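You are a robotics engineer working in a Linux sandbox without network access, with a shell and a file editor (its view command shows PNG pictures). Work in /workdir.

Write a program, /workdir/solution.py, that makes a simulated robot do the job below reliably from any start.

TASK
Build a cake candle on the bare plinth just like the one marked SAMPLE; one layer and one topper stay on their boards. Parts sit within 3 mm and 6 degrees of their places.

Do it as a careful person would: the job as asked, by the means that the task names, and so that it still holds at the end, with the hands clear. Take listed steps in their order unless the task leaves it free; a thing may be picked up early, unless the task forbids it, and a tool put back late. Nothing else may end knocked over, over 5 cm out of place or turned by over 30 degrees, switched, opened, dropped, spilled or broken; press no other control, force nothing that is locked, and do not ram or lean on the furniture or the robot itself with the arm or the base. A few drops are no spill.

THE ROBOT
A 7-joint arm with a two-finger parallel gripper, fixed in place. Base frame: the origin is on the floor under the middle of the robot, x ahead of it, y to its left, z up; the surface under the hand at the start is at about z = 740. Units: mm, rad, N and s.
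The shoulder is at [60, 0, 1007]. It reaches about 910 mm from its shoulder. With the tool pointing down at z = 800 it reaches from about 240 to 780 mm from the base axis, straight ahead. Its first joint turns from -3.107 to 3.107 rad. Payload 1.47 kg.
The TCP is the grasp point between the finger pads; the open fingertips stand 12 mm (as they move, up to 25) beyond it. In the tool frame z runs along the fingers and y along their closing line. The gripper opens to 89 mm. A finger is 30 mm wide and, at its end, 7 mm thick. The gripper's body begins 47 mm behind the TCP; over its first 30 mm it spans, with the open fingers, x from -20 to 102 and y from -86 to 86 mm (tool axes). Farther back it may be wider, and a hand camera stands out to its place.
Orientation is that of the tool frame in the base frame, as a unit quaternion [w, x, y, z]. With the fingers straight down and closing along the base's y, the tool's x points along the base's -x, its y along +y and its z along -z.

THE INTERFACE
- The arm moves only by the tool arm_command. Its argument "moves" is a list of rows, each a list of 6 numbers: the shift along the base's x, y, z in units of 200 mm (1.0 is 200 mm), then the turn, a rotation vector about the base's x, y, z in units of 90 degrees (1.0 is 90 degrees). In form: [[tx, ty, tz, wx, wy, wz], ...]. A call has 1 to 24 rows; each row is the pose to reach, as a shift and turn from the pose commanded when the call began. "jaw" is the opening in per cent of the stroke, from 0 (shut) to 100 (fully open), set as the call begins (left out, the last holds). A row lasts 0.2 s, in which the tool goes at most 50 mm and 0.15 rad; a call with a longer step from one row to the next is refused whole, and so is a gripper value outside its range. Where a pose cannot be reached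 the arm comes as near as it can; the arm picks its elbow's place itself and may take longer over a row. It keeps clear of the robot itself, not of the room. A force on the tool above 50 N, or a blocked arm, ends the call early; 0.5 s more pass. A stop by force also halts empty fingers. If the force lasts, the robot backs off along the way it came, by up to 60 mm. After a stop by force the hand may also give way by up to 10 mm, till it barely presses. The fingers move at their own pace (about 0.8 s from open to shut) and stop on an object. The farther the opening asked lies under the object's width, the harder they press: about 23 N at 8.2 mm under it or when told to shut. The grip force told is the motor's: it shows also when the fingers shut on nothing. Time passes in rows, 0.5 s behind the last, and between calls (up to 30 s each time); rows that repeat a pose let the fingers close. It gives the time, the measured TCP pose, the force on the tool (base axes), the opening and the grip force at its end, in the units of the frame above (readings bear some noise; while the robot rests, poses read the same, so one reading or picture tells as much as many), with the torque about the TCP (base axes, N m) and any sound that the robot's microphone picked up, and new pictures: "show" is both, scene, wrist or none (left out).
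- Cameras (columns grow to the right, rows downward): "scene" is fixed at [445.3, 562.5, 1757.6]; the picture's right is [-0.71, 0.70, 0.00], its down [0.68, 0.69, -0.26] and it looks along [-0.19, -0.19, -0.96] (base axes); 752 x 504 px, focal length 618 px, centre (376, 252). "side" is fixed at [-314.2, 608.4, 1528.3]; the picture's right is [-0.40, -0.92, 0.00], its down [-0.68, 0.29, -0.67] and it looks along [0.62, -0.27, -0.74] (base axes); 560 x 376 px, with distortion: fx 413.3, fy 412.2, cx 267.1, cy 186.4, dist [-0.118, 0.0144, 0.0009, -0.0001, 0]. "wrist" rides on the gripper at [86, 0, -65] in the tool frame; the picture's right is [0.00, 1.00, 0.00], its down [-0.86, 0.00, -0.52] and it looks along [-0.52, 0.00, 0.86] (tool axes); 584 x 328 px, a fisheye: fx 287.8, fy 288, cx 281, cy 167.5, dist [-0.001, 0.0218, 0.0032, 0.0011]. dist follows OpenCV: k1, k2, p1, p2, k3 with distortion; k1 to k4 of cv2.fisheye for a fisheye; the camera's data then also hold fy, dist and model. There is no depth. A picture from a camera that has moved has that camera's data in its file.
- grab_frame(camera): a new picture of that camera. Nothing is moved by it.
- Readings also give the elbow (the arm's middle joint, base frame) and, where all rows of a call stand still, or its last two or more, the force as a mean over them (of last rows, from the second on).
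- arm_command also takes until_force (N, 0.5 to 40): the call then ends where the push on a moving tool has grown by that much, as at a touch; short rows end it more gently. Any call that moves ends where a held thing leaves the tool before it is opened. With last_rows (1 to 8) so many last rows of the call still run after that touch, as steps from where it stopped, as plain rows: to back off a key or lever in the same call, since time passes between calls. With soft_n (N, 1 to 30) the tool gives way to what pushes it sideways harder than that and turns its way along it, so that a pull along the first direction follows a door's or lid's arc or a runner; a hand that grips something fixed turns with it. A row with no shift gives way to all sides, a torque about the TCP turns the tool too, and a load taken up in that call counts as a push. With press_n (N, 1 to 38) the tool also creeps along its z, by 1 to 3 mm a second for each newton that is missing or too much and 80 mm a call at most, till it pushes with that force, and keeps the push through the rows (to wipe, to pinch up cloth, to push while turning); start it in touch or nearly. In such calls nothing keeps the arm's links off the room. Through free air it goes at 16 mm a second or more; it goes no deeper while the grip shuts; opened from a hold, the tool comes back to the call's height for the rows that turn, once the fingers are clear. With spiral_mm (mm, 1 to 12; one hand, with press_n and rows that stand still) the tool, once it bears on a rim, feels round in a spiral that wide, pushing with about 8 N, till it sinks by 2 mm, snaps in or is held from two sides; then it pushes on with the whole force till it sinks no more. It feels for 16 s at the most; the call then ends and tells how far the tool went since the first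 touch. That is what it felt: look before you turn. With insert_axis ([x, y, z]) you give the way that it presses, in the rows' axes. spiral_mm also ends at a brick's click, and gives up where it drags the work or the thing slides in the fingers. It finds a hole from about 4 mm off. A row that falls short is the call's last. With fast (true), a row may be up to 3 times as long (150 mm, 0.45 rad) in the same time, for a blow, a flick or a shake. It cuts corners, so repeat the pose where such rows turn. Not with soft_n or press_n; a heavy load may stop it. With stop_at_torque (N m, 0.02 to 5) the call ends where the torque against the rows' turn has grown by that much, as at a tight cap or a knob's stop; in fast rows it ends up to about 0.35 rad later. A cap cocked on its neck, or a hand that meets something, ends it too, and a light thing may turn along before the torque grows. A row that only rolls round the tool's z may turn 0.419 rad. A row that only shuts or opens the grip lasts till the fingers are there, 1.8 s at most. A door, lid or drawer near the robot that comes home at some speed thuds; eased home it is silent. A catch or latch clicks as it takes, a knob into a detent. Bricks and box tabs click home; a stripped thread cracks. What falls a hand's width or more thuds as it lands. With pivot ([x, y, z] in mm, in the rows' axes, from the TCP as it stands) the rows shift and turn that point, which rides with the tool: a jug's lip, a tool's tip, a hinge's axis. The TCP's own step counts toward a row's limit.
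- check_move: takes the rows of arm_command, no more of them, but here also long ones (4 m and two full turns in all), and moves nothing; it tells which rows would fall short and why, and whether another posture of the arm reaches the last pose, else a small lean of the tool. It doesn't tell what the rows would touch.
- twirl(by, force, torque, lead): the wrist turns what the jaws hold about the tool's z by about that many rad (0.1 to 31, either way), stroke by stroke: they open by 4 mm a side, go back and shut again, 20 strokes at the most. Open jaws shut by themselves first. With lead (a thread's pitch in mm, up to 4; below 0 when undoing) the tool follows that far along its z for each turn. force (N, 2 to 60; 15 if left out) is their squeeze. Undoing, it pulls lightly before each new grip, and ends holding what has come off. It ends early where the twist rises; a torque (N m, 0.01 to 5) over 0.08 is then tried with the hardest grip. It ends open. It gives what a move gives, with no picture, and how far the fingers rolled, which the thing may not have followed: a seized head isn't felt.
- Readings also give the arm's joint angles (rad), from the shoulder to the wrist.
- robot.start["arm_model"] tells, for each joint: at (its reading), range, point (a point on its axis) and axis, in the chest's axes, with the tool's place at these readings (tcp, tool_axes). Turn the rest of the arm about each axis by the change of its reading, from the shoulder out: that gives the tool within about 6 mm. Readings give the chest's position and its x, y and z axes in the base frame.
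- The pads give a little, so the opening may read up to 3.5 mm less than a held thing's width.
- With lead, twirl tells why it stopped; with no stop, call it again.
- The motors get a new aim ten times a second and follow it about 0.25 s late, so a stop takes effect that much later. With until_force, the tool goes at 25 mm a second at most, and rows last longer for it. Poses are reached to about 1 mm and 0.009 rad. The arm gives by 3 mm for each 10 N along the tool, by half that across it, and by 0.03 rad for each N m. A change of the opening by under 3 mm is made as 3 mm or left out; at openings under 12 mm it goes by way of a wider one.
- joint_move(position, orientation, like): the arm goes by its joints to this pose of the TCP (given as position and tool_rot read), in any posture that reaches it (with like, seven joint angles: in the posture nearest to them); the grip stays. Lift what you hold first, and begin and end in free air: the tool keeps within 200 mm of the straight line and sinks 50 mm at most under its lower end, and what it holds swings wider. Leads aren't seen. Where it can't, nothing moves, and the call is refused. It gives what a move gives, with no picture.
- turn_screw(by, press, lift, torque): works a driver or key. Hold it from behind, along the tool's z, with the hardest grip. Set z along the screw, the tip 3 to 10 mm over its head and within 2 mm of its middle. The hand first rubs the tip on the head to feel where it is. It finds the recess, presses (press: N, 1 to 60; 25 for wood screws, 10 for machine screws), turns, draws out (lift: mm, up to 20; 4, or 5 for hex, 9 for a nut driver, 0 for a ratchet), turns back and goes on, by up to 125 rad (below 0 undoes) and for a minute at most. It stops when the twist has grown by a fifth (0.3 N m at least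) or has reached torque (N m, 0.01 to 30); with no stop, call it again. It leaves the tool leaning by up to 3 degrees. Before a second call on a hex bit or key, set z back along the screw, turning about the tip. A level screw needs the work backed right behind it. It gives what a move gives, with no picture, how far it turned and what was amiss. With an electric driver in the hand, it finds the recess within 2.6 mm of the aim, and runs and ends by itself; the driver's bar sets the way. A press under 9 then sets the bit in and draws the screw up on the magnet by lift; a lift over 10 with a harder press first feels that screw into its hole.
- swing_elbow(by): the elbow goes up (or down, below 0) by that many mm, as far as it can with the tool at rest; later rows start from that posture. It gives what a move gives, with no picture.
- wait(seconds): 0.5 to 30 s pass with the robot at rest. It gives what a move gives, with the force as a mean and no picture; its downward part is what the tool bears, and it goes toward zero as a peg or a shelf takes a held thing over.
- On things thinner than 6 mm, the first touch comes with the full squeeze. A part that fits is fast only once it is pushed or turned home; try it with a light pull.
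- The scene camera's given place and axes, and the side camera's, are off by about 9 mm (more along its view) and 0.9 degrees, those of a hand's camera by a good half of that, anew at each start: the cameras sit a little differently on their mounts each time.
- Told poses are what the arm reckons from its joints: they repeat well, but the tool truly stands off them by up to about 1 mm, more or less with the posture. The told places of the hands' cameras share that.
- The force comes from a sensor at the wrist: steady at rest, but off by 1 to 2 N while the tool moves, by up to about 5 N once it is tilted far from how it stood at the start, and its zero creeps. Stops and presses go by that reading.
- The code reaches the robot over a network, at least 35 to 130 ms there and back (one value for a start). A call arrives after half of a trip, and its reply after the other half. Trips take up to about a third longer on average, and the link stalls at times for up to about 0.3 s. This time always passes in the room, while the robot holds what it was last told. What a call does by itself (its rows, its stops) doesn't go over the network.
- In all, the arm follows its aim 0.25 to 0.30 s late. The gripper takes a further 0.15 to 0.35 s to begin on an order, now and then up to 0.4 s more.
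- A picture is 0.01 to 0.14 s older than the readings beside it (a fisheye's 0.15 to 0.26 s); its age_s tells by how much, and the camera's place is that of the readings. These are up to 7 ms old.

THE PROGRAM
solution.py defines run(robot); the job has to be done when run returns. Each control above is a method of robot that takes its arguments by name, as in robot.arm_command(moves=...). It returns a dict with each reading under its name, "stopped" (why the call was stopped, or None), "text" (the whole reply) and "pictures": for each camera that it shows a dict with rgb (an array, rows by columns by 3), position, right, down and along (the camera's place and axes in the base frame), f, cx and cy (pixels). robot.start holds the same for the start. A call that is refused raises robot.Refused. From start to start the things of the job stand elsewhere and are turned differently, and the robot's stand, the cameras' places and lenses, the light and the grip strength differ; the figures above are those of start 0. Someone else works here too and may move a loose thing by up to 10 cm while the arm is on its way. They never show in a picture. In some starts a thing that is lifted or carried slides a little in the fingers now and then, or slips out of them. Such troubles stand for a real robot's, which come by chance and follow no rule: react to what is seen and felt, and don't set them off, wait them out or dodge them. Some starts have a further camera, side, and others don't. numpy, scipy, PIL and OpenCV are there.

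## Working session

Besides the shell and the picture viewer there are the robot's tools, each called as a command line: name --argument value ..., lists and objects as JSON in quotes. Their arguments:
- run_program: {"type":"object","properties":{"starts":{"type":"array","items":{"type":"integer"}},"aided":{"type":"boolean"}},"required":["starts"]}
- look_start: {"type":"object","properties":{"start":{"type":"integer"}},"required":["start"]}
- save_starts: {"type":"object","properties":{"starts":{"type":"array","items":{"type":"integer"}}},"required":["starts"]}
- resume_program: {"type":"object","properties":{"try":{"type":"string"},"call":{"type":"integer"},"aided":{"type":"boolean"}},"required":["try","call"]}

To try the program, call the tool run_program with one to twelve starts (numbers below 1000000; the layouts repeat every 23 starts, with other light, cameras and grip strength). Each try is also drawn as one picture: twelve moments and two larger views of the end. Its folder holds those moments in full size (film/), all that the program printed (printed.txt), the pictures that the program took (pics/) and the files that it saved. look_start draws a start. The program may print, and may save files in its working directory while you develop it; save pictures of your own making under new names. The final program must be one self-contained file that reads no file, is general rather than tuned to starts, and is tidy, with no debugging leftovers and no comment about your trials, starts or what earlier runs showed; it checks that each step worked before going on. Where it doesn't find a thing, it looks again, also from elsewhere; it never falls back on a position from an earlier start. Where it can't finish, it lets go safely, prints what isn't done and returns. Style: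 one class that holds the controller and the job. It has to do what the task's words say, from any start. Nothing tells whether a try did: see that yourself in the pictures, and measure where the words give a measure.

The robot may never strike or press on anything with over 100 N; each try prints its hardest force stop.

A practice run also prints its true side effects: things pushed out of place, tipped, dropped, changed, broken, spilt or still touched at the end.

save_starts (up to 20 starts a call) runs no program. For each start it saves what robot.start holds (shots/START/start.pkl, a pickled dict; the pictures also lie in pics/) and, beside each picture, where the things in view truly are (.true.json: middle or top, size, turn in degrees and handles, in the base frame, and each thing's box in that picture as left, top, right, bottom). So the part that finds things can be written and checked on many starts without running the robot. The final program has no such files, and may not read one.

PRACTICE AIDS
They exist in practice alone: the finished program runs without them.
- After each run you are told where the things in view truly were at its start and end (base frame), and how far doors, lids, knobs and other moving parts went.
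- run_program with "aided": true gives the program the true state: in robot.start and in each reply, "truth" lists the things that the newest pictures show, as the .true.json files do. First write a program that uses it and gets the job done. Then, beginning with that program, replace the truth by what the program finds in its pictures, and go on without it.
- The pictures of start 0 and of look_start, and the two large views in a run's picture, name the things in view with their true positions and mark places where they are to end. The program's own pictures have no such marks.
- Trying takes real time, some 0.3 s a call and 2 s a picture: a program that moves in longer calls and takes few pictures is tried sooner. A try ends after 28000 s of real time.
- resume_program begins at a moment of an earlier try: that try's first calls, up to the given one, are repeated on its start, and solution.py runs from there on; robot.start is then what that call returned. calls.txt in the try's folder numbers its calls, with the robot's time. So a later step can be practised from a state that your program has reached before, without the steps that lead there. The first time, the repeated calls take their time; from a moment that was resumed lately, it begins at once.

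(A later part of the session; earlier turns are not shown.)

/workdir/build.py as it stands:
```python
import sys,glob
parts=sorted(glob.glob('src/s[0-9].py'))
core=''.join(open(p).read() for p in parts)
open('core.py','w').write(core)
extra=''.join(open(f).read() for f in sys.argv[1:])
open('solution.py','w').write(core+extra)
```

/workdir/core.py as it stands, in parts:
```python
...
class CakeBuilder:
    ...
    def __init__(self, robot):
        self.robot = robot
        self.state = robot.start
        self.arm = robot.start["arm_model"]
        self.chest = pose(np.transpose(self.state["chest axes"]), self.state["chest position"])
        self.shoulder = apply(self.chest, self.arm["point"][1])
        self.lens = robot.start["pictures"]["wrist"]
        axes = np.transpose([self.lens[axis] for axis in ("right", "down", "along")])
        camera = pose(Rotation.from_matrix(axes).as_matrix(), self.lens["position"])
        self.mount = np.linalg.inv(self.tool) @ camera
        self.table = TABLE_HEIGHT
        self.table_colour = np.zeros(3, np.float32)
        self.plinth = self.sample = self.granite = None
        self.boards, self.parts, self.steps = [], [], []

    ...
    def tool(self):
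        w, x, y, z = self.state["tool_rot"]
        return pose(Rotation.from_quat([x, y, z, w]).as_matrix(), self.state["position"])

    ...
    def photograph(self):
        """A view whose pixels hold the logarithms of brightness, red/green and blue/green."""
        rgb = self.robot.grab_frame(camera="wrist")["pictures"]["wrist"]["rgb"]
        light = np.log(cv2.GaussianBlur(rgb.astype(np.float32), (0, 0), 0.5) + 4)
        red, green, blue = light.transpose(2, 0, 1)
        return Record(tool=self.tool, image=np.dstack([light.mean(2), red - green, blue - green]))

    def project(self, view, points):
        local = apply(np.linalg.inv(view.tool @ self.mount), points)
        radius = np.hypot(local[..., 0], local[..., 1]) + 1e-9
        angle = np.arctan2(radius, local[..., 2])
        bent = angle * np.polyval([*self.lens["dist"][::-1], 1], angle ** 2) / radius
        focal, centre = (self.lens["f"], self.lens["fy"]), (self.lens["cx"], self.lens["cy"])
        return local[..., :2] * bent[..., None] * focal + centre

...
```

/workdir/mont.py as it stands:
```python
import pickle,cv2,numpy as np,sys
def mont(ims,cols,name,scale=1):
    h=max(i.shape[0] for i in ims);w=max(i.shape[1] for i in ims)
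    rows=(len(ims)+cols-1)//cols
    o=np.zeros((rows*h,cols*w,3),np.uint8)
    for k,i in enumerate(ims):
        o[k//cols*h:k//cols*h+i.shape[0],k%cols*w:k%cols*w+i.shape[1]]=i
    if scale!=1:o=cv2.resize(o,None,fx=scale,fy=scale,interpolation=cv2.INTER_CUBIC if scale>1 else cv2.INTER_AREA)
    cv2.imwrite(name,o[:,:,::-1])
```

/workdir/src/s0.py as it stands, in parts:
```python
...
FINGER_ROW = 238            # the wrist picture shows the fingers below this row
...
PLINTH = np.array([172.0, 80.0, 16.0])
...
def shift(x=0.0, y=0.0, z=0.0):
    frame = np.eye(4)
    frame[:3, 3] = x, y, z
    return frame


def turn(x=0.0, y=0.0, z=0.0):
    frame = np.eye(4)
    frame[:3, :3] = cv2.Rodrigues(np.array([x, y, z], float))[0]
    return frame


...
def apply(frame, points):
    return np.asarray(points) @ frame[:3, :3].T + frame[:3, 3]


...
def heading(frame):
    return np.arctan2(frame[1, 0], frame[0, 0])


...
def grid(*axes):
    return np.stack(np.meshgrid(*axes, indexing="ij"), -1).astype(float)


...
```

run_program --starts '[100,101,102,103,104,105,106,107,108,109,110,113]' --aided true

```text
start 100: the program crashed; ended at 39 s after 26 calls; force stops 0; side effects: none; picture: runs/009_start100/film.png
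truly, at the start (base frame, mm): cake plinth middle [477.0, 427.0, 791.0], turned 50.0 degrees; brown wax layer middle [737.0, 243.0, 758.0], turned -54.0 degrees; pink wax layer middle [607.0, 150.0, 758.0], turned -54.0 degrees; yellow wax layer middle [233.0, 534.0, 758.0], turned -31.0 degrees; cream wax layer middle [672.0, 196.0, 758.0], turned -54.0 degrees; white wax layer middle [274.0, 602.0, 758.0], turned -31.0 degrees; cream swirl middle [199.0, 477.0, 761.0], turned -31.0 degrees; cream swirl middle [553.0, 111.0, 761.0], turned -54.0 degrees; wax macaron middle [584.0, 69.0, 756.0], turned -54.0 degrees; wax heart middle [523.0, 153.0, 759.0], turned -54.0 degrees; wax strawberry middle [155.0, 504.0, 759.0], turned -31.0 degrees; macaron layer board middle [644.0, 177.0, 751.0], turned -54.0 degrees
truly, at the end (base frame, mm): cake plinth middle [477.0, 427.0, 791.0], turned 50.0 degrees; brown wax layer middle [737.0, 243.0, 758.0], turned -54.0 degrees; pink wax layer middle [607.0, 150.0, 758.0], turned -54.0 degrees; yellow wax layer middle [233.0, 534.0, 758.0], turned -31.0 degrees; cream wax layer middle [672.0, 196.0, 758.0], turned -54.0 degrees; white wax layer middle [274.0, 602.0, 758.0], turned -31.0 degrees; cream swirl middle [199.0, 477.0, 761.0], turned -31.0 degrees; cream swirl middle [553.0, 111.0, 761.0], turned -54.0 degrees; wax macaron middle [584.0, 69.0, 756.0], turned -54.0 degrees; wax heart middle [523.0, 153.0, 759.0], turned -54.0 degrees; wax strawberry middle [155.0, 504.0, 759.0], turned -31.0 degrees; sample cake candle middle [634.0, 484.0, 791.0], turned -47.0 degrees; wax blueberry middle [244.0, 450.0, 756.0], turned -31.0 degrees; strawberry layer board middle [257.0, 573.0, 751.0], turned -31.0 degrees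; green wax layer middle [316.0, 671.0, 758.0], turned -31.0 degrees; macaron layer board middle [644.0, 177.0, 751.0], turned -54.0 degrees
Traceback (most recent call last):
  File "solution.py", line 265, in run
    for dist in(100,190): see('sample',b.camera_pose(np.r_[c[:2],975]+n*dist,az+0.7*((np.arctan2(-n[1],-n[0])-az+np.pi)%(2*np.pi)-np.pi),0.54+np.arctan2(dist,180)*0.6))
                                       ~~~~~~~~~~~~~^^^^^^^^^^^^^^^^^^^^^^^^^^^^^^^^^^^^^^^^^^^^^^^^^^^^^^^^^^^^^^^^^^^^^^^^^^^^^^^^^^^^^^^^^^^^^^^^^^^^^^^^^^^^^^^^^^^
  File "solution.py", line 220, in camera_pose
    raise Unfinished("a viewpoint is out of reach")
<run_path>.Unfinished: a viewpoint is out of reach

start 101: the program ran to its end; ended at 105 s after 81 calls; force stops 0; side effects: none; picture: runs/009_start101/film.png
truly, at the start (base frame, mm): cake plinth middle [475.0, 438.0, 791.0], turned -46.0 degrees; brown wax layer middle [709.0, 310.0, 758.0], turned -46.0 degrees; pink wax layer middle [593.0, 200.0, 758.0], turned -46.0 degrees; yellow wax layer middle [218.0, 548.0, 758.0], turned -58.0 degrees; cream wax layer middle [651.0, 255.0, 758.0], turned -46.0 degrees; white wax layer middle [287.0, 590.0, 758.0], turned -58.0 degrees; cream swirl middle [162.0, 514.0, 761.0], turned -58.0 degrees; cream swirl middle [545.0, 154.0, 761.0], turned -46.0 degrees; wax macaron middle [581.0, 117.0, 756.0], turned -46.0 degrees; wax heart middle [510.0, 192.0, 759.0], turned -46.0 degrees; wax strawberry middle [135.0, 558.0, 759.0], turned -58.0 degrees
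truly, at the end (base frame, mm): cake plinth middle [475.0, 438.0, 791.0], turned -46.0 degrees; brown wax layer middle [709.0, 310.0, 758.0], turned -46.0 degrees; pink wax layer middle [593.0, 200.0, 758.0], turned -46.0 degrees; yellow wax layer middle [218.0, 548.0, 758.0], turned -58.0 degrees; cream wax layer middle [651.0, 255.0, 758.0], turned -46.0 degrees; white wax layer middle [287.0, 590.0, 758.0], turned -58.0 degrees; cream swirl middle [162.0, 514.0, 761.0], turned -58.0 degrees; cream swirl middle [545.0, 154.0, 761.0], turned -46.0 degrees; wax macaron middle [581.0, 117.0, 756.0], turned -46.0 degrees; wax heart middle [510.0, 192.0, 759.0], turned -46.0 degrees; wax strawberry middle [135.0, 558.0, 759.0], turned -58.0 degrees; wax blueberry middle [189.0, 470.0, 756.0], turned -58.0 degrees; strawberry layer board middle [258.0, 572.0, 751.0], turned -58.0 degrees; green wax layer middle [355.0, 632.0, 758.0], turned -58.0 degrees

start 102: the program ran to its end; ended at 100 s after 80 calls; force stops 0; side effects: none; picture: runs/009_start102/film.png
truly, at the start (base frame, mm): cake plinth middle [497.0, 475.0, 791.0], turned -59.0 degrees; brown wax layer middle [725.0, 411.0, 758.0], turned -28.0 degrees; pink wax layer middle [650.0, 270.0, 758.0], turned -28.0 degrees; yellow wax layer middle [279.0, 595.0, 758.0], turned -56.0 degrees; cream wax layer middle [687.0, 341.0, 758.0], turned -28.0 degrees; white wax layer middle [346.0, 640.0, 758.0], turned -56.0 degrees; cream swirl middle [225.0, 558.0, 761.0], turned -56.0 degrees; cream swirl middle [618.0, 212.0, 761.0], turned -28.0 degrees; wax macaron middle [664.0, 188.0, 756.0], turned -28.0 degrees; wax heart middle [573.0, 237.0, 759.0], turned -28.0 degrees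; wax strawberry middle [196.0, 601.0, 759.0], turned -56.0 degrees
truly, at the end (base frame, mm): cake plinth middle [497.0, 475.0, 791.0], turned -59.0 degrees; brown wax layer middle [725.0, 411.0, 758.0], turned -28.0 degrees; pink wax layer middle [650.0, 270.0, 758.0], turned -28.0 degrees; yellow wax layer middle [279.0, 595.0, 758.0], turned -56.0 degrees; cream wax layer middle [687.0, 341.0, 758.0], turned -28.0 degrees; white wax layer middle [346.0, 640.0, 758.0], turned -56.0 degrees; cream swirl middle [225.0, 558.0, 761.0], turned -56.0 degrees; cream swirl middle [618.0, 212.0, 761.0], turned -28.0 degrees; wax macaron middle [664.0, 188.0, 756.0], turned -28.0 degrees; wax heart middle [573.0, 237.0, 759.0], turned -28.0 degrees; wax strawberry middle [196.0, 601.0, 759.0], turned -56.0 degrees; wax blueberry middle [254.0, 515.0, 756.0], turned -56.0 degrees; strawberry layer board middle [317.0, 621.0, 751.0], turned -56.0 degrees; green wax layer middle [412.0, 685.0, 758.0], turned -56.0 degrees

start 103: the program ran to its end; ended at 101 s after 82 calls; force stops 0; side effects: none; picture: runs/009_start103/film.png
truly, at the start (base frame, mm): cake plinth middle [438.0, 579.0, 791.0], turned -21.0 degrees; brown wax layer middle [741.0, 399.0, 758.0], turned -66.0 degrees; pink wax layer middle [594.0, 334.0, 758.0], turned -66.0 degrees; yellow wax layer middle [183.0, 647.0, 758.0], turned -53.0 degrees; cream wax layer middle [667.0, 367.0, 758.0], turned -66.0 degrees; white wax layer middle [247.0, 694.0, 758.0], turned -53.0 degrees; cream swirl middle [130.0, 607.0, 761.0], turned -53.0 degrees; cream swirl middle [534.0, 307.0, 761.0], turned -66.0 degrees; wax macaron middle [555.0, 260.0, 756.0], turned -66.0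 degrees; wax heart middle [513.0, 355.0, 759.0], turned -66.0 degrees; wax strawberry middle [99.0, 649.0, 759.0], turned -53.0 degrees; wax blueberry middle [161.0, 565.0, 756.0], turned -53.0 degrees; strawberry layer board middle [220.0, 674.0, 751.0], turned -53.0 degrees
truly, at the end (base frame, mm): cake plinth middle [438.0, 579.0, 791.0], turned -21.0 degrees; brown wax layer middle [741.0, 399.0, 758.0], turned -66.0 degrees; pink wax layer middle [594.0, 334.0, 758.0], turned -66.0 degrees; yellow wax layer middle [183.0, 647.0, 758.0], turned -53.0 degrees; cream wax layer middle [667.0, 367.0, 758.0], turned -66.0 degrees; white wax layer middle [247.0, 694.0, 758.0], turned -53.0 degrees; cream swirl middle [130.0, 607.0, 761.0], turned -53.0 degrees; cream swirl middle [534.0, 307.0, 761.0], turned -66.0 degrees; wax macaron middle [555.0, 260.0, 756.0], turned -66.0 degrees; wax heart middle [513.0, 355.0, 759.0], turned -66.0 degrees; wax strawberry middle [99.0, 649.0, 759.0], turned -53.0 degrees; wax blueberry middle [161.0, 565.0, 756.0], turned -53.0 degrees; strawberry layer board middle [220.0, 674.0, 751.0], turned -53.0 degrees; green wax layer middle [311.0, 742.0, 758.0], turned -53.0 degrees

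start 104: the program crashed; ended at 40 s after 27 calls; force stops 0; side effects: none; picture: runs/009_start104/film.png
truly, at the start (base frame, mm): cake plinth middle [396.0, 515.0, 791.0], turned -41.0 degrees; brown wax layer middle [734.0, 426.0, 758.0], turned -48.0 degrees; pink wax layer middle [615.0, 319.0, 758.0], turned -48.0 degrees; yellow wax layer middle [188.0, 616.0, 758.0], turned -47.0 degrees; cream wax layer middle [675.0, 373.0, 758.0], turned -48.0 degrees; white wax layer middle [246.0, 671.0, 758.0], turned -47.0 degrees; cream swirl middle [140.0, 570.0, 761.0], turned -47.0 degrees; cream swirl middle [566.0, 275.0, 761.0], turned -48.0 degrees; wax macaron middle [601.0, 236.0, 756.0], turned -48.0 degrees; wax heart middle [531.0, 314.0, 759.0], turned -48.0 degrees; wax strawberry middle [105.0, 608.0, 759.0], turned -47.0 degrees; wax blueberry middle [176.0, 533.0, 756.0], turned -47.0 degrees; strawberry layer board middle [222.0, 647.0, 751.0], turned -47.0 degrees; green wax layer middle [304.0, 726.0, 758.0], turned -47.0 degrees
truly, at the end (base frame, mm): cake plinth middle [396.0, 515.0, 791.0], turned -41.0 degrees; brown wax layer middle [734.0, 426.0, 758.0], turned -48.0 degrees; pink wax layer middle [615.0, 319.0, 758.0], turned -48.0 degrees; yellow wax layer middle [188.0, 616.0, 758.0], turned -47.0 degrees; cream wax layer middle [675.0, 373.0, 758.0], turned -48.0 degrees; white wax layer middle [246.0, 671.0, 758.0], turned -47.0 degrees; cream swirl middle [140.0, 570.0, 761.0], turned -47.0 degrees; cream swirl middle [566.0, 275.0, 761.0], turned -48.0 degrees; wax macaron middle [601.0, 236.0, 756.0], turned -48.0 degrees; wax heart middle [531.0, 314.0, 759.0], turned -48.0 degrees; wax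 strawberry middle [105.0, 608.0, 759.0], turned -47.0 degrees; wax blueberry middle [176.0, 533.0, 756.0], turned -47.0 degrees; strawberry layer board middle [222.0, 647.0, 751.0], turned -47.0 degrees; sample cake candle middle [543.0, 664.0, 791.0], turned -24.0 degrees; green wax layer middle [304.0, 726.0, 758.0], turned -47.0 degrees; macaron layer board middle [649.0, 350.0, 751.0], turned -48.0 degrees
Traceback (most recent call last):
  File "solution.py", line 265, in run
    for dist in(100,190): see('sample',b.camera_pose(np.r_[c[:2],975]+n*dist,az+0.7*((np.arctan2(-n[1],-n[0])-az+np.pi)%(2*np.pi)-np.pi),0.54+np.arctan2(dist,180)*0.6))
                                       ~~~~~~~~~~~~~^^^^^^^^^^^^^^^^^^^^^^^^^^^^^^^^^^^^^^^^^^^^^^^^^^^^^^^^^^^^^^^^^^^^^^^^^^^^^^^^^^^^^^^^^^^^^^^^^^^^^^^^^^^^^^^^^^^
  File "solution.py", line 220, in camera_pose
    raise Unfinished("a viewpoint is out of reach")
<run_path>.Unfinished: a viewpoint is out of reach

start 105: the program crashed; ended at 41 s after 26 calls; force stops 0; side effects: none; picture: runs/009_start105/film.png
truly, at the start (base frame, mm): cake plinth middle [414.0, 357.0, 791.0], turned -74.0 degrees; brown wax layer middle [721.0, 269.0, 758.0], turned -57.0 degrees; pink wax layer middle [587.0, 183.0, 758.0], turned -57.0 degrees; yellow wax layer middle [184.0, 519.0, 758.0], turned -61.0 degrees; cream wax layer middle [654.0, 226.0, 758.0], turned -57.0 degrees; white wax layer middle [254.0, 558.0, 758.0], turned -61.0 degrees; cream swirl middle [126.0, 488.0, 761.0], turned -61.0 degrees; cream swirl middle [531.0, 148.0, 761.0], turned -57.0 degrees; wax macaron middle [559.0, 104.0, 756.0], turned -57.0 degrees; wax heart middle [503.0, 192.0, 759.0], turned -57.0 degrees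; wax strawberry middle [101.0, 533.0, 759.0], turned -61.0 degrees; macaron layer board middle [625.0, 208.0, 751.0], turned -57.0 degrees; wax blueberry middle [151.0, 442.0, 756.0], turned -61.0 degrees; strawberry layer board middle [224.0, 542.0, 751.0], turned -61.0 degrees
truly, at the end (base frame, mm): cake plinth middle [414.0, 357.0, 791.0], turned -74.0 degrees; brown wax layer middle [721.0, 269.0, 758.0], turned -57.0 degrees; pink wax layer middle [587.0, 183.0, 758.0], turned -57.0 degrees; yellow wax layer middle [184.0, 519.0, 758.0], turned -61.0 degrees; cream wax layer middle [654.0, 226.0, 758.0], turned -57.0 degrees; white wax layer middle [254.0, 558.0, 758.0], turned -61.0 degrees; cream swirl middle [126.0, 488.0, 761.0], turned -61.0 degrees; cream swirl middle [531.0, 148.0, 761.0], turned -57.0 degrees; wax macaron middle [559.0, 104.0, 756.0], turned -57.0 degrees; wax heart middle [503.0, 192.0, 759.0], turned -57.0 degrees; wax strawberry middle [101.0, 533.0, 759.0], turned -61.0 degrees; green wax layer middle [324.0, 596.0, 758.0], turned -61.0 degrees; wax blueberry middle [151.0, 442.0, 756.0], turned -61.0 degrees; strawberry layer board middle [224.0, 542.0, 751.0], turned -61.0 degrees; sample cake candle middle [554.0, 583.0, 791.0], turned -26.0 degrees; macaron layer board middle [625.0, 208.0, 751.0], turned -57.0 degrees
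Traceback (most recent call last):
  File "solution.py", line 265, in run
    for dist in(100,190): see('sample',b.camera_pose(np.r_[c[:2],975]+n*dist,az+0.7*((np.arctan2(-n[1],-n[0])-az+np.pi)%(2*np.pi)-np.pi),0.54+np.arctan2(dist,180)*0.6))
                                       ~~~~~~~~~~~~~^^^^^^^^^^^^^^^^^^^^^^^^^^^^^^^^^^^^^^^^^^^^^^^^^^^^^^^^^^^^^^^^^^^^^^^^^^^^^^^^^^^^^^^^^^^^^^^^^^^^^^^^^^^^^^^^^^^
  File "solution.py", line 220, in camera_pose
    raise Unfinished("a viewpoint is out of reach")
<run_path>.Unfinished: a viewpoint is out of reach

start 106: the program ran to its end; ended at 102 s after 80 calls; force stops 0; side effects: none; picture: runs/009_start106/film.png
truly, at the start (base frame, mm): cake plinth middle [442.0, 394.0, 791.0], turned -49.0 degrees; brown wax layer middle [752.0, 330.0, 758.0], turned -60.0 degrees; pink wax layer middle [614.0, 249.0, 758.0], turned -60.0 degrees; yellow wax layer middle [222.0, 535.0, 758.0], turned -44.0 degrees; cream wax layer middle [683.0, 289.0, 758.0], turned -60.0 degrees; white wax layer middle [277.0, 593.0, 758.0], turned -44.0 degrees; cream swirl middle [176.0, 487.0, 761.0], turned -44.0 degrees; cream swirl middle [557.0, 216.0, 761.0], turned -60.0 degrees; wax macaron middle [583.0, 171.0, 756.0], turned -60.0 degrees; wax heart middle [531.0, 261.0, 759.0], turned -60.0 degrees; wax strawberry middle [139.0, 523.0, 759.0], turned -44.0 degrees; wax blueberry middle [214.0, 451.0, 756.0], turned -44.0 degrees; strawberry layer board middle [254.0, 568.0, 751.0], turned -44.0 degrees; green wax layer middle [332.0, 650.0, 758.0], turned -44.0 degrees
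truly, at the end (base frame, mm): cake plinth middle [442.0, 394.0, 791.0], turned -49.0 degrees; brown wax layer middle [752.0, 330.0, 758.0], turned -60.0 degrees; pink wax layer middle [614.0, 249.0, 758.0], turned -60.0 degrees; yellow wax layer middle [222.0, 535.0, 758.0], turned -44.0 degrees; cream wax layer middle [683.0, 289.0, 758.0], turned -60.0 degrees; white wax layer middle [277.0, 593.0, 758.0], turned -44.0 degrees; cream swirl middle [176.0, 487.0, 761.0], turned -44.0 degrees; cream swirl middle [557.0, 216.0, 761.0], turned -60.0 degrees; wax macaron middle [583.0, 171.0, 756.0], turned -60.0 degrees; wax heart middle [531.0, 261.0, 759.0], turned -60.0 degrees; wax strawberry middle [139.0, 523.0, 759.0], turned -44.0 degrees; wax blueberry middle [214.0, 451.0, 756.0], turned -44.0 degrees; strawberry layer board middle [254.0, 568.0, 751.0], turned -44.0 degrees; green wax layer middle [332.0, 650.0, 758.0], turned -44.0 degrees

start 107: the program crashed; ended at 38 s after 26 calls; force stops 0; side effects: none; picture: runs/009_start107/film.png
truly, at the start (base frame, mm): cake plinth middle [394.0, 488.0, 791.0], turned -134.0 degrees; brown wax layer middle [596.0, 363.0, 758.0], turned -47.0 degrees; pink wax layer middle [480.0, 253.0, 758.0], turned -47.0 degrees; yellow wax layer middle [195.0, 608.0, 758.0], turned -41.0 degrees; cream wax layer middle [538.0, 308.0, 758.0], turned -47.0 degrees; white wax layer middle [247.0, 669.0, 758.0], turned -41.0 degrees; cream swirl middle [152.0, 558.0, 761.0], turned -41.0 degrees; cream swirl middle [432.0, 207.0, 761.0], turned -47.0 degrees; wax macaron middle [468.0, 169.0, 756.0], turned -47.0 degrees; wax heart middle [396.0, 245.0, 759.0], turned -47.0 degrees; wax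 strawberry middle [113.0, 592.0, 759.0], turned -41.0 degrees; macaron layer board middle [513.0, 284.0, 751.0], turned -47.0 degrees
truly, at the end (base frame, mm): cake plinth middle [394.0, 488.0, 791.0], turned -134.0 degrees; brown wax layer middle [596.0, 363.0, 758.0], turned -47.0 degrees; pink wax layer middle [480.0, 253.0, 758.0], turned -47.0 degrees; yellow wax layer middle [195.0, 608.0, 758.0], turned -41.0 degrees; cream wax layer middle [538.0, 308.0, 758.0], turned -47.0 degrees; white wax layer middle [247.0, 669.0, 758.0], turned -41.0 degrees; cream swirl middle [152.0, 558.0, 761.0], turned -41.0 degrees; cream swirl middle [432.0, 207.0, 761.0], turned -47.0 degrees; wax macaron middle [468.0, 169.0, 756.0], turned -47.0 degrees; wax heart middle [396.0, 245.0, 759.0], turned -47.0 degrees; wax strawberry middle [113.0, 592.0, 759.0], turned -41.0 degrees; wax blueberry middle [192.0, 524.0, 756.0], turned -41.0 degrees; strawberry layer board middle [225.0, 643.0, 751.0], turned -41.0 degrees; sample cake candle middle [593.0, 599.0, 791.0], turned -27.0 degrees; macaron layer board middle [513.0, 284.0, 751.0], turned -47.0 degrees; green wax layer middle [300.0, 729.0, 758.0], turned -41.0 degrees
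Traceback (most recent call last):
  File "solution.py", line 265, in run
    for dist in(100,190): see('sample',b.camera_pose(np.r_[c[:2],975]+n*dist,az+0.7*((np.arctan2(-n[1],-n[0])-az+np.pi)%(2*np.pi)-np.pi),0.54+np.arctan2(dist,180)*0.6))
                                       ~~~~~~~~~~~~~^^^^^^^^^^^^^^^^^^^^^^^^^^^^^^^^^^^^^^^^^^^^^^^^^^^^^^^^^^^^^^^^^^^^^^^^^^^^^^^^^^^^^^^^^^^^^^^^^^^^^^^^^^^^^^^^^^^
  File "solution.py", line 220, in camera_pose
    raise Unfinished("a viewpoint is out of reach")
<run_path>.Unfinished: a viewpoint is out of reach

start 108: the program crashed; ended at 39 s after 26 calls; force stops 0; side effects: none; picture: runs/009_start108/film.png
truly, at the start (base frame, mm): cake plinth middle [380.0, 497.0, 791.0], turned -78.0 degrees; brown wax layer middle [587.0, 377.0, 758.0], turned -23.0 degrees; pink wax layer middle [524.0, 230.0, 758.0], turned -23.0 degrees; yellow wax layer middle [139.0, 595.0, 758.0], turned -40.0 degrees; cream wax layer middle [556.0, 303.0, 758.0], turned -23.0 degrees; white wax layer middle [190.0, 656.0, 758.0], turned -40.0 degrees; cream swirl middle [96.0, 545.0, 761.0], turned -40.0 degrees; cream swirl middle [498.0, 169.0, 761.0], turned -23.0 degrees; wax macaron middle [546.0, 149.0, 756.0], turned -23.0 degrees; wax heart middle [451.0, 189.0, 759.0], turned -23.0 degrees; wax strawberry middle [56.0, 579.0, 759.0], turned -40.0 degrees; wax blueberry middle [135.0, 511.0, 756.0], turned -40.0 degrees; strawberry layer board middle [168.0, 630.0, 751.0], turned -40.0 degrees
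truly, at the end (base frame, mm): cake plinth middle [380.0, 497.0, 791.0], turned -78.0 degrees; brown wax layer middle [587.0, 377.0, 758.0], turned -23.0 degrees; pink wax layer middle [524.0, 230.0, 758.0], turned -23.0 degrees; yellow wax layer middle [139.0, 595.0, 758.0], turned -40.0 degrees; cream wax layer middle [556.0, 303.0, 758.0], turned -23.0 degrees; white wax layer middle [190.0, 656.0, 758.0], turned -40.0 degrees; cream swirl middle [96.0, 545.0, 761.0], turned -40.0 degrees; cream swirl middle [498.0, 169.0, 761.0], turned -23.0 degrees; wax macaron middle [546.0, 149.0, 756.0], turned -23.0 degrees; wax heart middle [451.0, 189.0, 759.0], turned -23.0 degrees; wax strawberry middle [56.0, 579.0, 759.0], turned -40.0 degrees; sample cake candle middle [492.0, 625.0, 791.0], turned -56.0 degrees; wax blueberry middle [135.0, 511.0, 756.0], turned -40.0 degrees; strawberry layer board middle [168.0, 630.0, 751.0], turned -40.0 degrees; green wax layer middle [242.0, 717.0, 758.0], turned -40.0 degrees; macaron layer board middle [542.0, 272.0, 751.0], turned -23.0 degrees
Traceback (most recent call last):
  File "solution.py", line 265, in run
    for dist in(100,190): see('sample',b.camera_pose(np.r_[c[:2],975]+n*dist,az+0.7*((np.arctan2(-n[1],-n[0])-az+np.pi)%(2*np.pi)-np.pi),0.54+np.arctan2(dist,180)*0.6))
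                                       ~~~~~~~~~~~~~^^^^^^^^^^^^^^^^^^^^^^^^^^^^^^^^^^^^^^^^^^^^^^^^^^^^^^^^^^^^^^^^^^^^^^^^^^^^^^^^^^^^^^^^^^^^^^^^^^^^^^^^^^^^^^^^^^^
  File "solution.py", line 220, in camera_pose
    raise Unfinished("a viewpoint is out of reach")
<run_path>.Unfinished: a viewpoint is out of reach

start 109: the program crashed; ended at 39 s after 26 calls; force stops 0; side effects: none; picture: runs/009_start109/film.png
truly, at the start (base frame, mm): cake plinth middle [418.0, 517.0, 791.0], turned -47.0 degrees; brown wax layer middle [723.0, 425.0, 758.0], turned -46.0 degrees; pink wax layer middle [607.0, 315.0, 758.0], turned -46.0 degrees; yellow wax layer middle [256.0, 660.0, 758.0], turned -46.0 degrees; cream wax layer middle [665.0, 370.0, 758.0], turned -46.0 degrees; white wax layer middle [314.0, 716.0, 758.0], turned -46.0 degrees; cream swirl middle [209.0, 615.0, 761.0], turned -46.0 degrees; cream swirl middle [560.0, 269.0, 761.0], turned -46.0 degrees; wax macaron middle [595.0, 231.0, 756.0], turned -46.0 degrees; wax heart middle [501.0, 241.0, 756.0], turned -54.0 degrees; wax strawberry middle [173.0, 653.0, 759.0], turned -46.0 degrees
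truly, at the end (base frame, mm): cake plinth middle [418.0, 517.0, 791.0], turned -47.0 degrees; brown wax layer middle [723.0, 425.0, 758.0], turned -46.0 degrees; pink wax layer middle [607.0, 315.0, 758.0], turned -46.0 degrees; yellow wax layer middle [256.0, 660.0, 758.0], turned -46.0 degrees; cream wax layer middle [665.0, 370.0, 758.0], turned -46.0 degrees; white wax layer middle [314.0, 716.0, 758.0], turned -46.0 degrees; cream swirl middle [209.0, 615.0, 761.0], turned -46.0 degrees; cream swirl middle [560.0, 269.0, 761.0], turned -46.0 degrees; wax macaron middle [595.0, 231.0, 756.0], turned -46.0 degrees; wax heart middle [501.0, 241.0, 756.0], turned -54.0 degrees; wax strawberry middle [173.0, 653.0, 759.0], turned -46.0 degrees; wax blueberry middle [245.0, 577.0, 756.0], turned -46.0 degrees; sample cake candle middle [572.0, 632.0, 791.0], turned -35.0 degrees; strawberry layer board middle [290.0, 692.0, 751.0], turned -46.0 degrees; green wax layer middle [372.0, 771.0, 758.0], turned -46.0 degrees; macaron layer board middle [640.0, 346.0, 751.0], turned -46.0 degrees
Traceback (most recent call last):
  File "solution.py", line 265, in run
    for dist in(100,190): see('sample',b.camera_pose(np.r_[c[:2],975]+n*dist,az+0.7*((np.arctan2(-n[1],-n[0])-az+np.pi)%(2*np.pi)-np.pi),0.54+np.arctan2(dist,180)*0.6))
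                                       ~~~~~~~~~~~~~^^^^^^^^^^^^^^^^^^^^^^^^^^^^^^^^^^^^^^^^^^^^^^^^^^^^^^^^^^^^^^^^^^^^^^^^^^^^^^^^^^^^^^^^^^^^^^^^^^^^^^^^^^^^^^^^^^^
  File "solution.py", line 220, in camera_pose
    raise Unfinished("a viewpoint is out of reach")
<run_path>.Unfinished: a viewpoint is out of reach

start 110: the program ran to its end; ended at 96 s after 81 calls; force stops 0; side effects: none; picture: runs/009_start110/film.png
truly, at the start (base frame, mm): cake plinth middle [397.0, 471.0, 791.0], turned -119.0 degrees; brown wax layer middle [538.0, 370.0, 758.0], turned -24.0 degrees; pink wax layer middle [472.0, 224.0, 758.0], turned -24.0 degrees; yellow wax layer middle [177.0, 604.0, 758.0], turned -62.0 degrees; cream wax layer middle [505.0, 297.0, 758.0], turned -24.0 degrees; white wax layer middle [248.0, 642.0, 758.0], turned -62.0 degrees; cream swirl middle [119.0, 573.0, 761.0], turned -62.0 degrees; cream swirl middle [445.0, 164.0, 761.0], turned -24.0 degrees; wax macaron middle [493.0, 143.0, 756.0], turned -24.0 degrees; wax heart middle [398.0, 186.0, 759.0], turned -24.0 degrees; wax strawberry middle [95.0, 618.0, 759.0], turned -62.0 degrees; wax blueberry middle [144.0, 527.0, 756.0], turned -62.0 degrees; strawberry layer board middle [218.0, 626.0, 751.0], turned -62.0 degrees
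truly, at the end (base frame, mm): cake plinth middle [397.0, 471.0, 791.0], turned -119.0 degrees; brown wax layer middle [538.0, 370.0, 758.0], turned -24.0 degrees; pink wax layer middle [472.0, 224.0, 758.0], turned -24.0 degrees; yellow wax layer middle [177.0, 604.0, 758.0], turned -62.0 degrees; cream wax layer middle [505.0, 297.0, 758.0], turned -24.0 degrees; white wax layer middle [248.0, 642.0, 758.0], turned -62.0 degrees; cream swirl middle [119.0, 573.0, 761.0], turned -62.0 degrees; cream swirl middle [445.0, 164.0, 761.0], turned -24.0 degrees; wax macaron middle [493.0, 143.0, 756.0], turned -24.0 degrees; wax heart middle [398.0, 186.0, 759.0], turned -24.0 degrees; wax strawberry middle [95.0, 618.0, 759.0], turned -62.0 degrees; wax blueberry middle [144.0, 527.0, 756.0], turned -62.0 degrees; strawberry layer board middle [218.0, 626.0, 751.0], turned -62.0 degrees; green wax layer middle [318.0, 680.0, 758.0], turned -62.0 degrees

start 113: the program ran to its end; ended at 96 s after 80 calls; force stops 0; side effects: none; picture: runs/009_start113/film.png
truly, at the start (base frame, mm): cake plinth middle [425.0, 370.0, 791.0], turned 28.0 degrees; brown wax layer middle [693.0, 255.0, 758.0], turned -66.0 degrees; pink wax layer middle [546.0, 190.0, 758.0], turned -66.0 degrees; yellow wax layer middle [183.0, 498.0, 758.0], turned -50.0 degrees; cream wax layer middle [619.0, 222.0, 758.0], turned -66.0 degrees; white wax layer middle [244.0, 549.0, 758.0], turned -50.0 degrees; cream swirl middle [132.0, 456.0, 761.0], turned -50.0 degrees; cream swirl middle [486.0, 163.0, 761.0], turned -66.0 degrees; wax macaron middle [507.0, 116.0, 756.0], turned -66.0 degrees; wax heart middle [465.0, 211.0, 759.0], turned -66.0 degrees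; wax strawberry middle [48.0, 525.0, 756.0], turned 131.0 degrees; macaron layer board middle [588.0, 209.0, 751.0], turned -66.0 degrees
truly, at the end (base frame, mm): cake plinth middle [425.0, 370.0, 791.0], turned 28.0 degrees; brown wax layer middle [693.0, 255.0, 758.0], turned -66.0 degrees; pink wax layer middle [546.0, 190.0, 758.0], turned -66.0 degrees; yellow wax layer middle [183.0, 498.0, 758.0], turned -50.0 degrees; cream wax layer middle [619.0, 222.0, 758.0], turned -66.0 degrees; white wax layer middle [244.0, 549.0, 758.0], turned -50.0 degrees; cream swirl middle [132.0, 456.0, 761.0], turned -50.0 degrees; cream swirl middle [486.0, 163.0, 761.0], turned -66.0 degrees; wax macaron middle [507.0, 116.0, 756.0], turned -66.0 degrees; wax heart middle [465.0, 211.0, 759.0], turned -66.0 degrees; wax strawberry middle [48.0, 525.0, 756.0], turned 131.0 degrees; wax blueberry middle [165.0, 416.0, 756.0], turned -50.0 degrees; strawberry layer board middle [218.0, 527.0, 751.0], turned -50.0 degrees; green wax layer middle [306.0, 600.0, 758.0], turned -50.0 degrees
```

```bash
cd /workdir && cat > data.py <<'E'
import pickle,glob,importlib,numpy as np,cv2,time
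from core import *
from mont import mont
np.set_printoptions(suppress=True,precision=2,linewidth=170)
class Fake:
    def grab_frame(s,camera): return s.reply
def load(run,cls=CakeBuilder):
    L=pickle.load(open(glob.glob(f'runs/{run}/log.pkl')[0],'rb'))
    f=Fake(); f.start=L[0]['reply']; b=cls(f); V=[]; K={}
    for i,e in enumerate(L):
        r=e['reply']
        if 'tool_rot' in r: b.state=r
        for t in r.get('truth',[]):
            n=t['name']
            if n=='cream swirl':
                n=next((k for k in K if k.startswith('sw') and np.linalg.norm(np.subtract(K[k]['centre'],t['centre']))<150),'sw%d'%sum(k.startswith('sw') for k in K))
            K[n]=t
        if e['call']=='grab_frame':
            f.reply=r; v=b.photograph(); v.tag=e['tag']; v.rgb=r['pictures']['wrist']['rgb']; v.truth=dict(K); v.raw=r.get('truth',[]); v.call=i; v.state=b.state; V.append(v)
    return b,V,K
def rgb(c):
    l,a,bb=np.moveaxis(np.nan_to_num(c,nan=-3),-1,0); g=l-(a+bb)/3
    return np.clip(np.exp(np.stack([g+a,g,g+bb],-1))*150,0,255).astype(np.uint8)
def err(P,t,dz=0):
    return np.r_[P[:3,3]+[0,0,dz]-t['centre'],(np.degrees(heading(P))-t['yaw']+90)%180-90]
R9=sorted(p[5:] for p in glob.glob('runs/009_*'))
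E
cat > src/s3.py <<'E'
    # ---------------------------------------------------------------- plinths and boards

    def mosaic(self, views, height):
        """A map of the views at one height: its points and their colours, rows along x."""
        eyes = np.array([(view.tool @ self.mount)[:3, 3] for view in views])
        low, high = eyes.min(0) - 300, eyes.max(0) + 300
        points = grid(np.arange(low[0], high[0], MAP_STEP), np.arange(low[1], high[1], MAP_STEP),
                      [height])[:, :, 0]
        colours = np.full(points.shape, np.nan, np.float32)
        nearest = np.full(points.shape[:2], np.inf)
        for view, eye in zip(views, eyes):
            seen, distance = self.colours(view, points), np.linalg.norm(points - eye, axis=-1)
            distance[self.project(view, points)[..., 1] > FINGER_ROW] += 1000
            better = (distance < nearest) & np.isfinite(seen[..., 0])
            colours[better], nearest[better] = seen[better], distance[better]
        return points, colours

    @staticmethod
    def find_slab(points, evidence, size, border):
        """The rectangle with the most evidence along its inside edge and the least outside."""
        reach = np.arange(-1, 1.001, MAP_STEP / 200) * 200
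        cells, best = grid(reach, reach, [0])[:, :, 0], (-np.inf, None)
        for yaw in np.radians(np.arange(0, 180, 4)):
            out = (np.abs(apply(turn(z=-yaw), cells)) - size / 2)[..., :2].max(-1)
            inside, around = (-border < out) & (out < 0), (0 < out) & (out < 14)
            kernel = np.float32(inside / inside.sum() - around / around.sum())
            score = cv2.filter2D(np.float32(evidence), -1, kernel, borderType=cv2.BORDER_CONSTANT)
            peak = np.unravel_index(score.argmax(), score.shape)
            if score[peak] > best[0]:
                best = score[peak], shift(*points[peak]) @ turn(z=yaw)
        return best

    def find_plinth(self, views):
        """The rough pose of the bare plinth's top: a whole rectangle of grey speckle."""
        points, colours = self.mosaic(views, self.table + PLINTH[2])
        light = np.nan_to_num(colours[..., 0])
        speckle = np.sqrt(np.abs(cv2.cornerMinEigenVal(light, 3)))
        grey = np.linalg.norm(colours[..., 1:], axis=-1) < 0.15
        self.dbg = colours, speckle * grey
        return self.find_slab(points, np.minimum(speckle / 0.03, 1) * grey, PLINTH, 40)

E
sed -i 's/^FINGER_ROW = 238 .*/&\nMAP_STEP = 2.5/' src/s0.py; python3 build.py; cat > t4.py <<'E'
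from data import *
ims=[]
for run in R9:
    b,V,K=load(run); S=[v for v in V if v.tag=='survey']; t=time.time()
    px=np.concatenate([v.image[40:FINGER_ROW:4,100:-100:4].reshape(-1,3) for v in S])
    b.table_colour=np.median(px,0)
    sc,P=b.find_plinth(S)
    print(run,b.table_colour,np.round(sc,2),err(P,K['cake plinth'],35),round(time.time()-t,1))
    if len(ims)<6: ims+=[rgb(b.dbg[0]),np.repeat(np.clip(b.dbg[1]*255/0.06,0,255).astype(np.uint8)[...,None],3,2)]
mont(ims[0::2]+ims[1::2],3,'v/a.png',0.9)
E
python3 t4.py
```

```text
009_start100 [ 4.94  0.01 -0.05] 0.44 [ -1.09 -10.51   0.     2.  ] 0.8
009_start101 [ 4.97 -0.   -0.04] 0.47 [ -35.98 -416.5     0.    -74.  ] 0.7
009_start102 [ 5.06 -0.03 -0.04] 0.44 [-102.11 -567.8     0.    -29.  ] 0.8
009_start103 [ 4.93 -0.04 -0.  ] 0.46 [-532.84 -260.05    0.     25.  ] 0.7
009_start104 [ 4.95 -0.03  0.  ] 0.48 [  30.41 -522.56    0.    -87.  ] 0.8
009_start105 [ 4.85  0.   -0.06] 0.45 [-338.69   13.32    0.    -74.  ] 0.8
009_start106 [ 5.02 -0.06 -0.02] 0.48 [ 4.23  1.14  0.   -3.  ] 0.8
009_start107 [ 4.88 -0.01 -0.06] 0.49 [  37.05 -532.69    0.      6.  ] 0.7
009_start108 [ 4.89 -0.08  0.  ] 0.43 [-434.97 -168.78    0.     78.  ] 0.7
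009_start109 [ 4.91 -0.01 -0.03] 0.42 [  30.39 -603.77    0.     47.  ] 0.9
009_start110 [ 4.95 -0.03 -0.02] 0.49 [-2.26 11.16  0.   -1.  ] 0.7
009_start113 [ 4.98 -0.04 -0.01] 0.46 [4.48 0.26 0.   0.  ] 0.8
```

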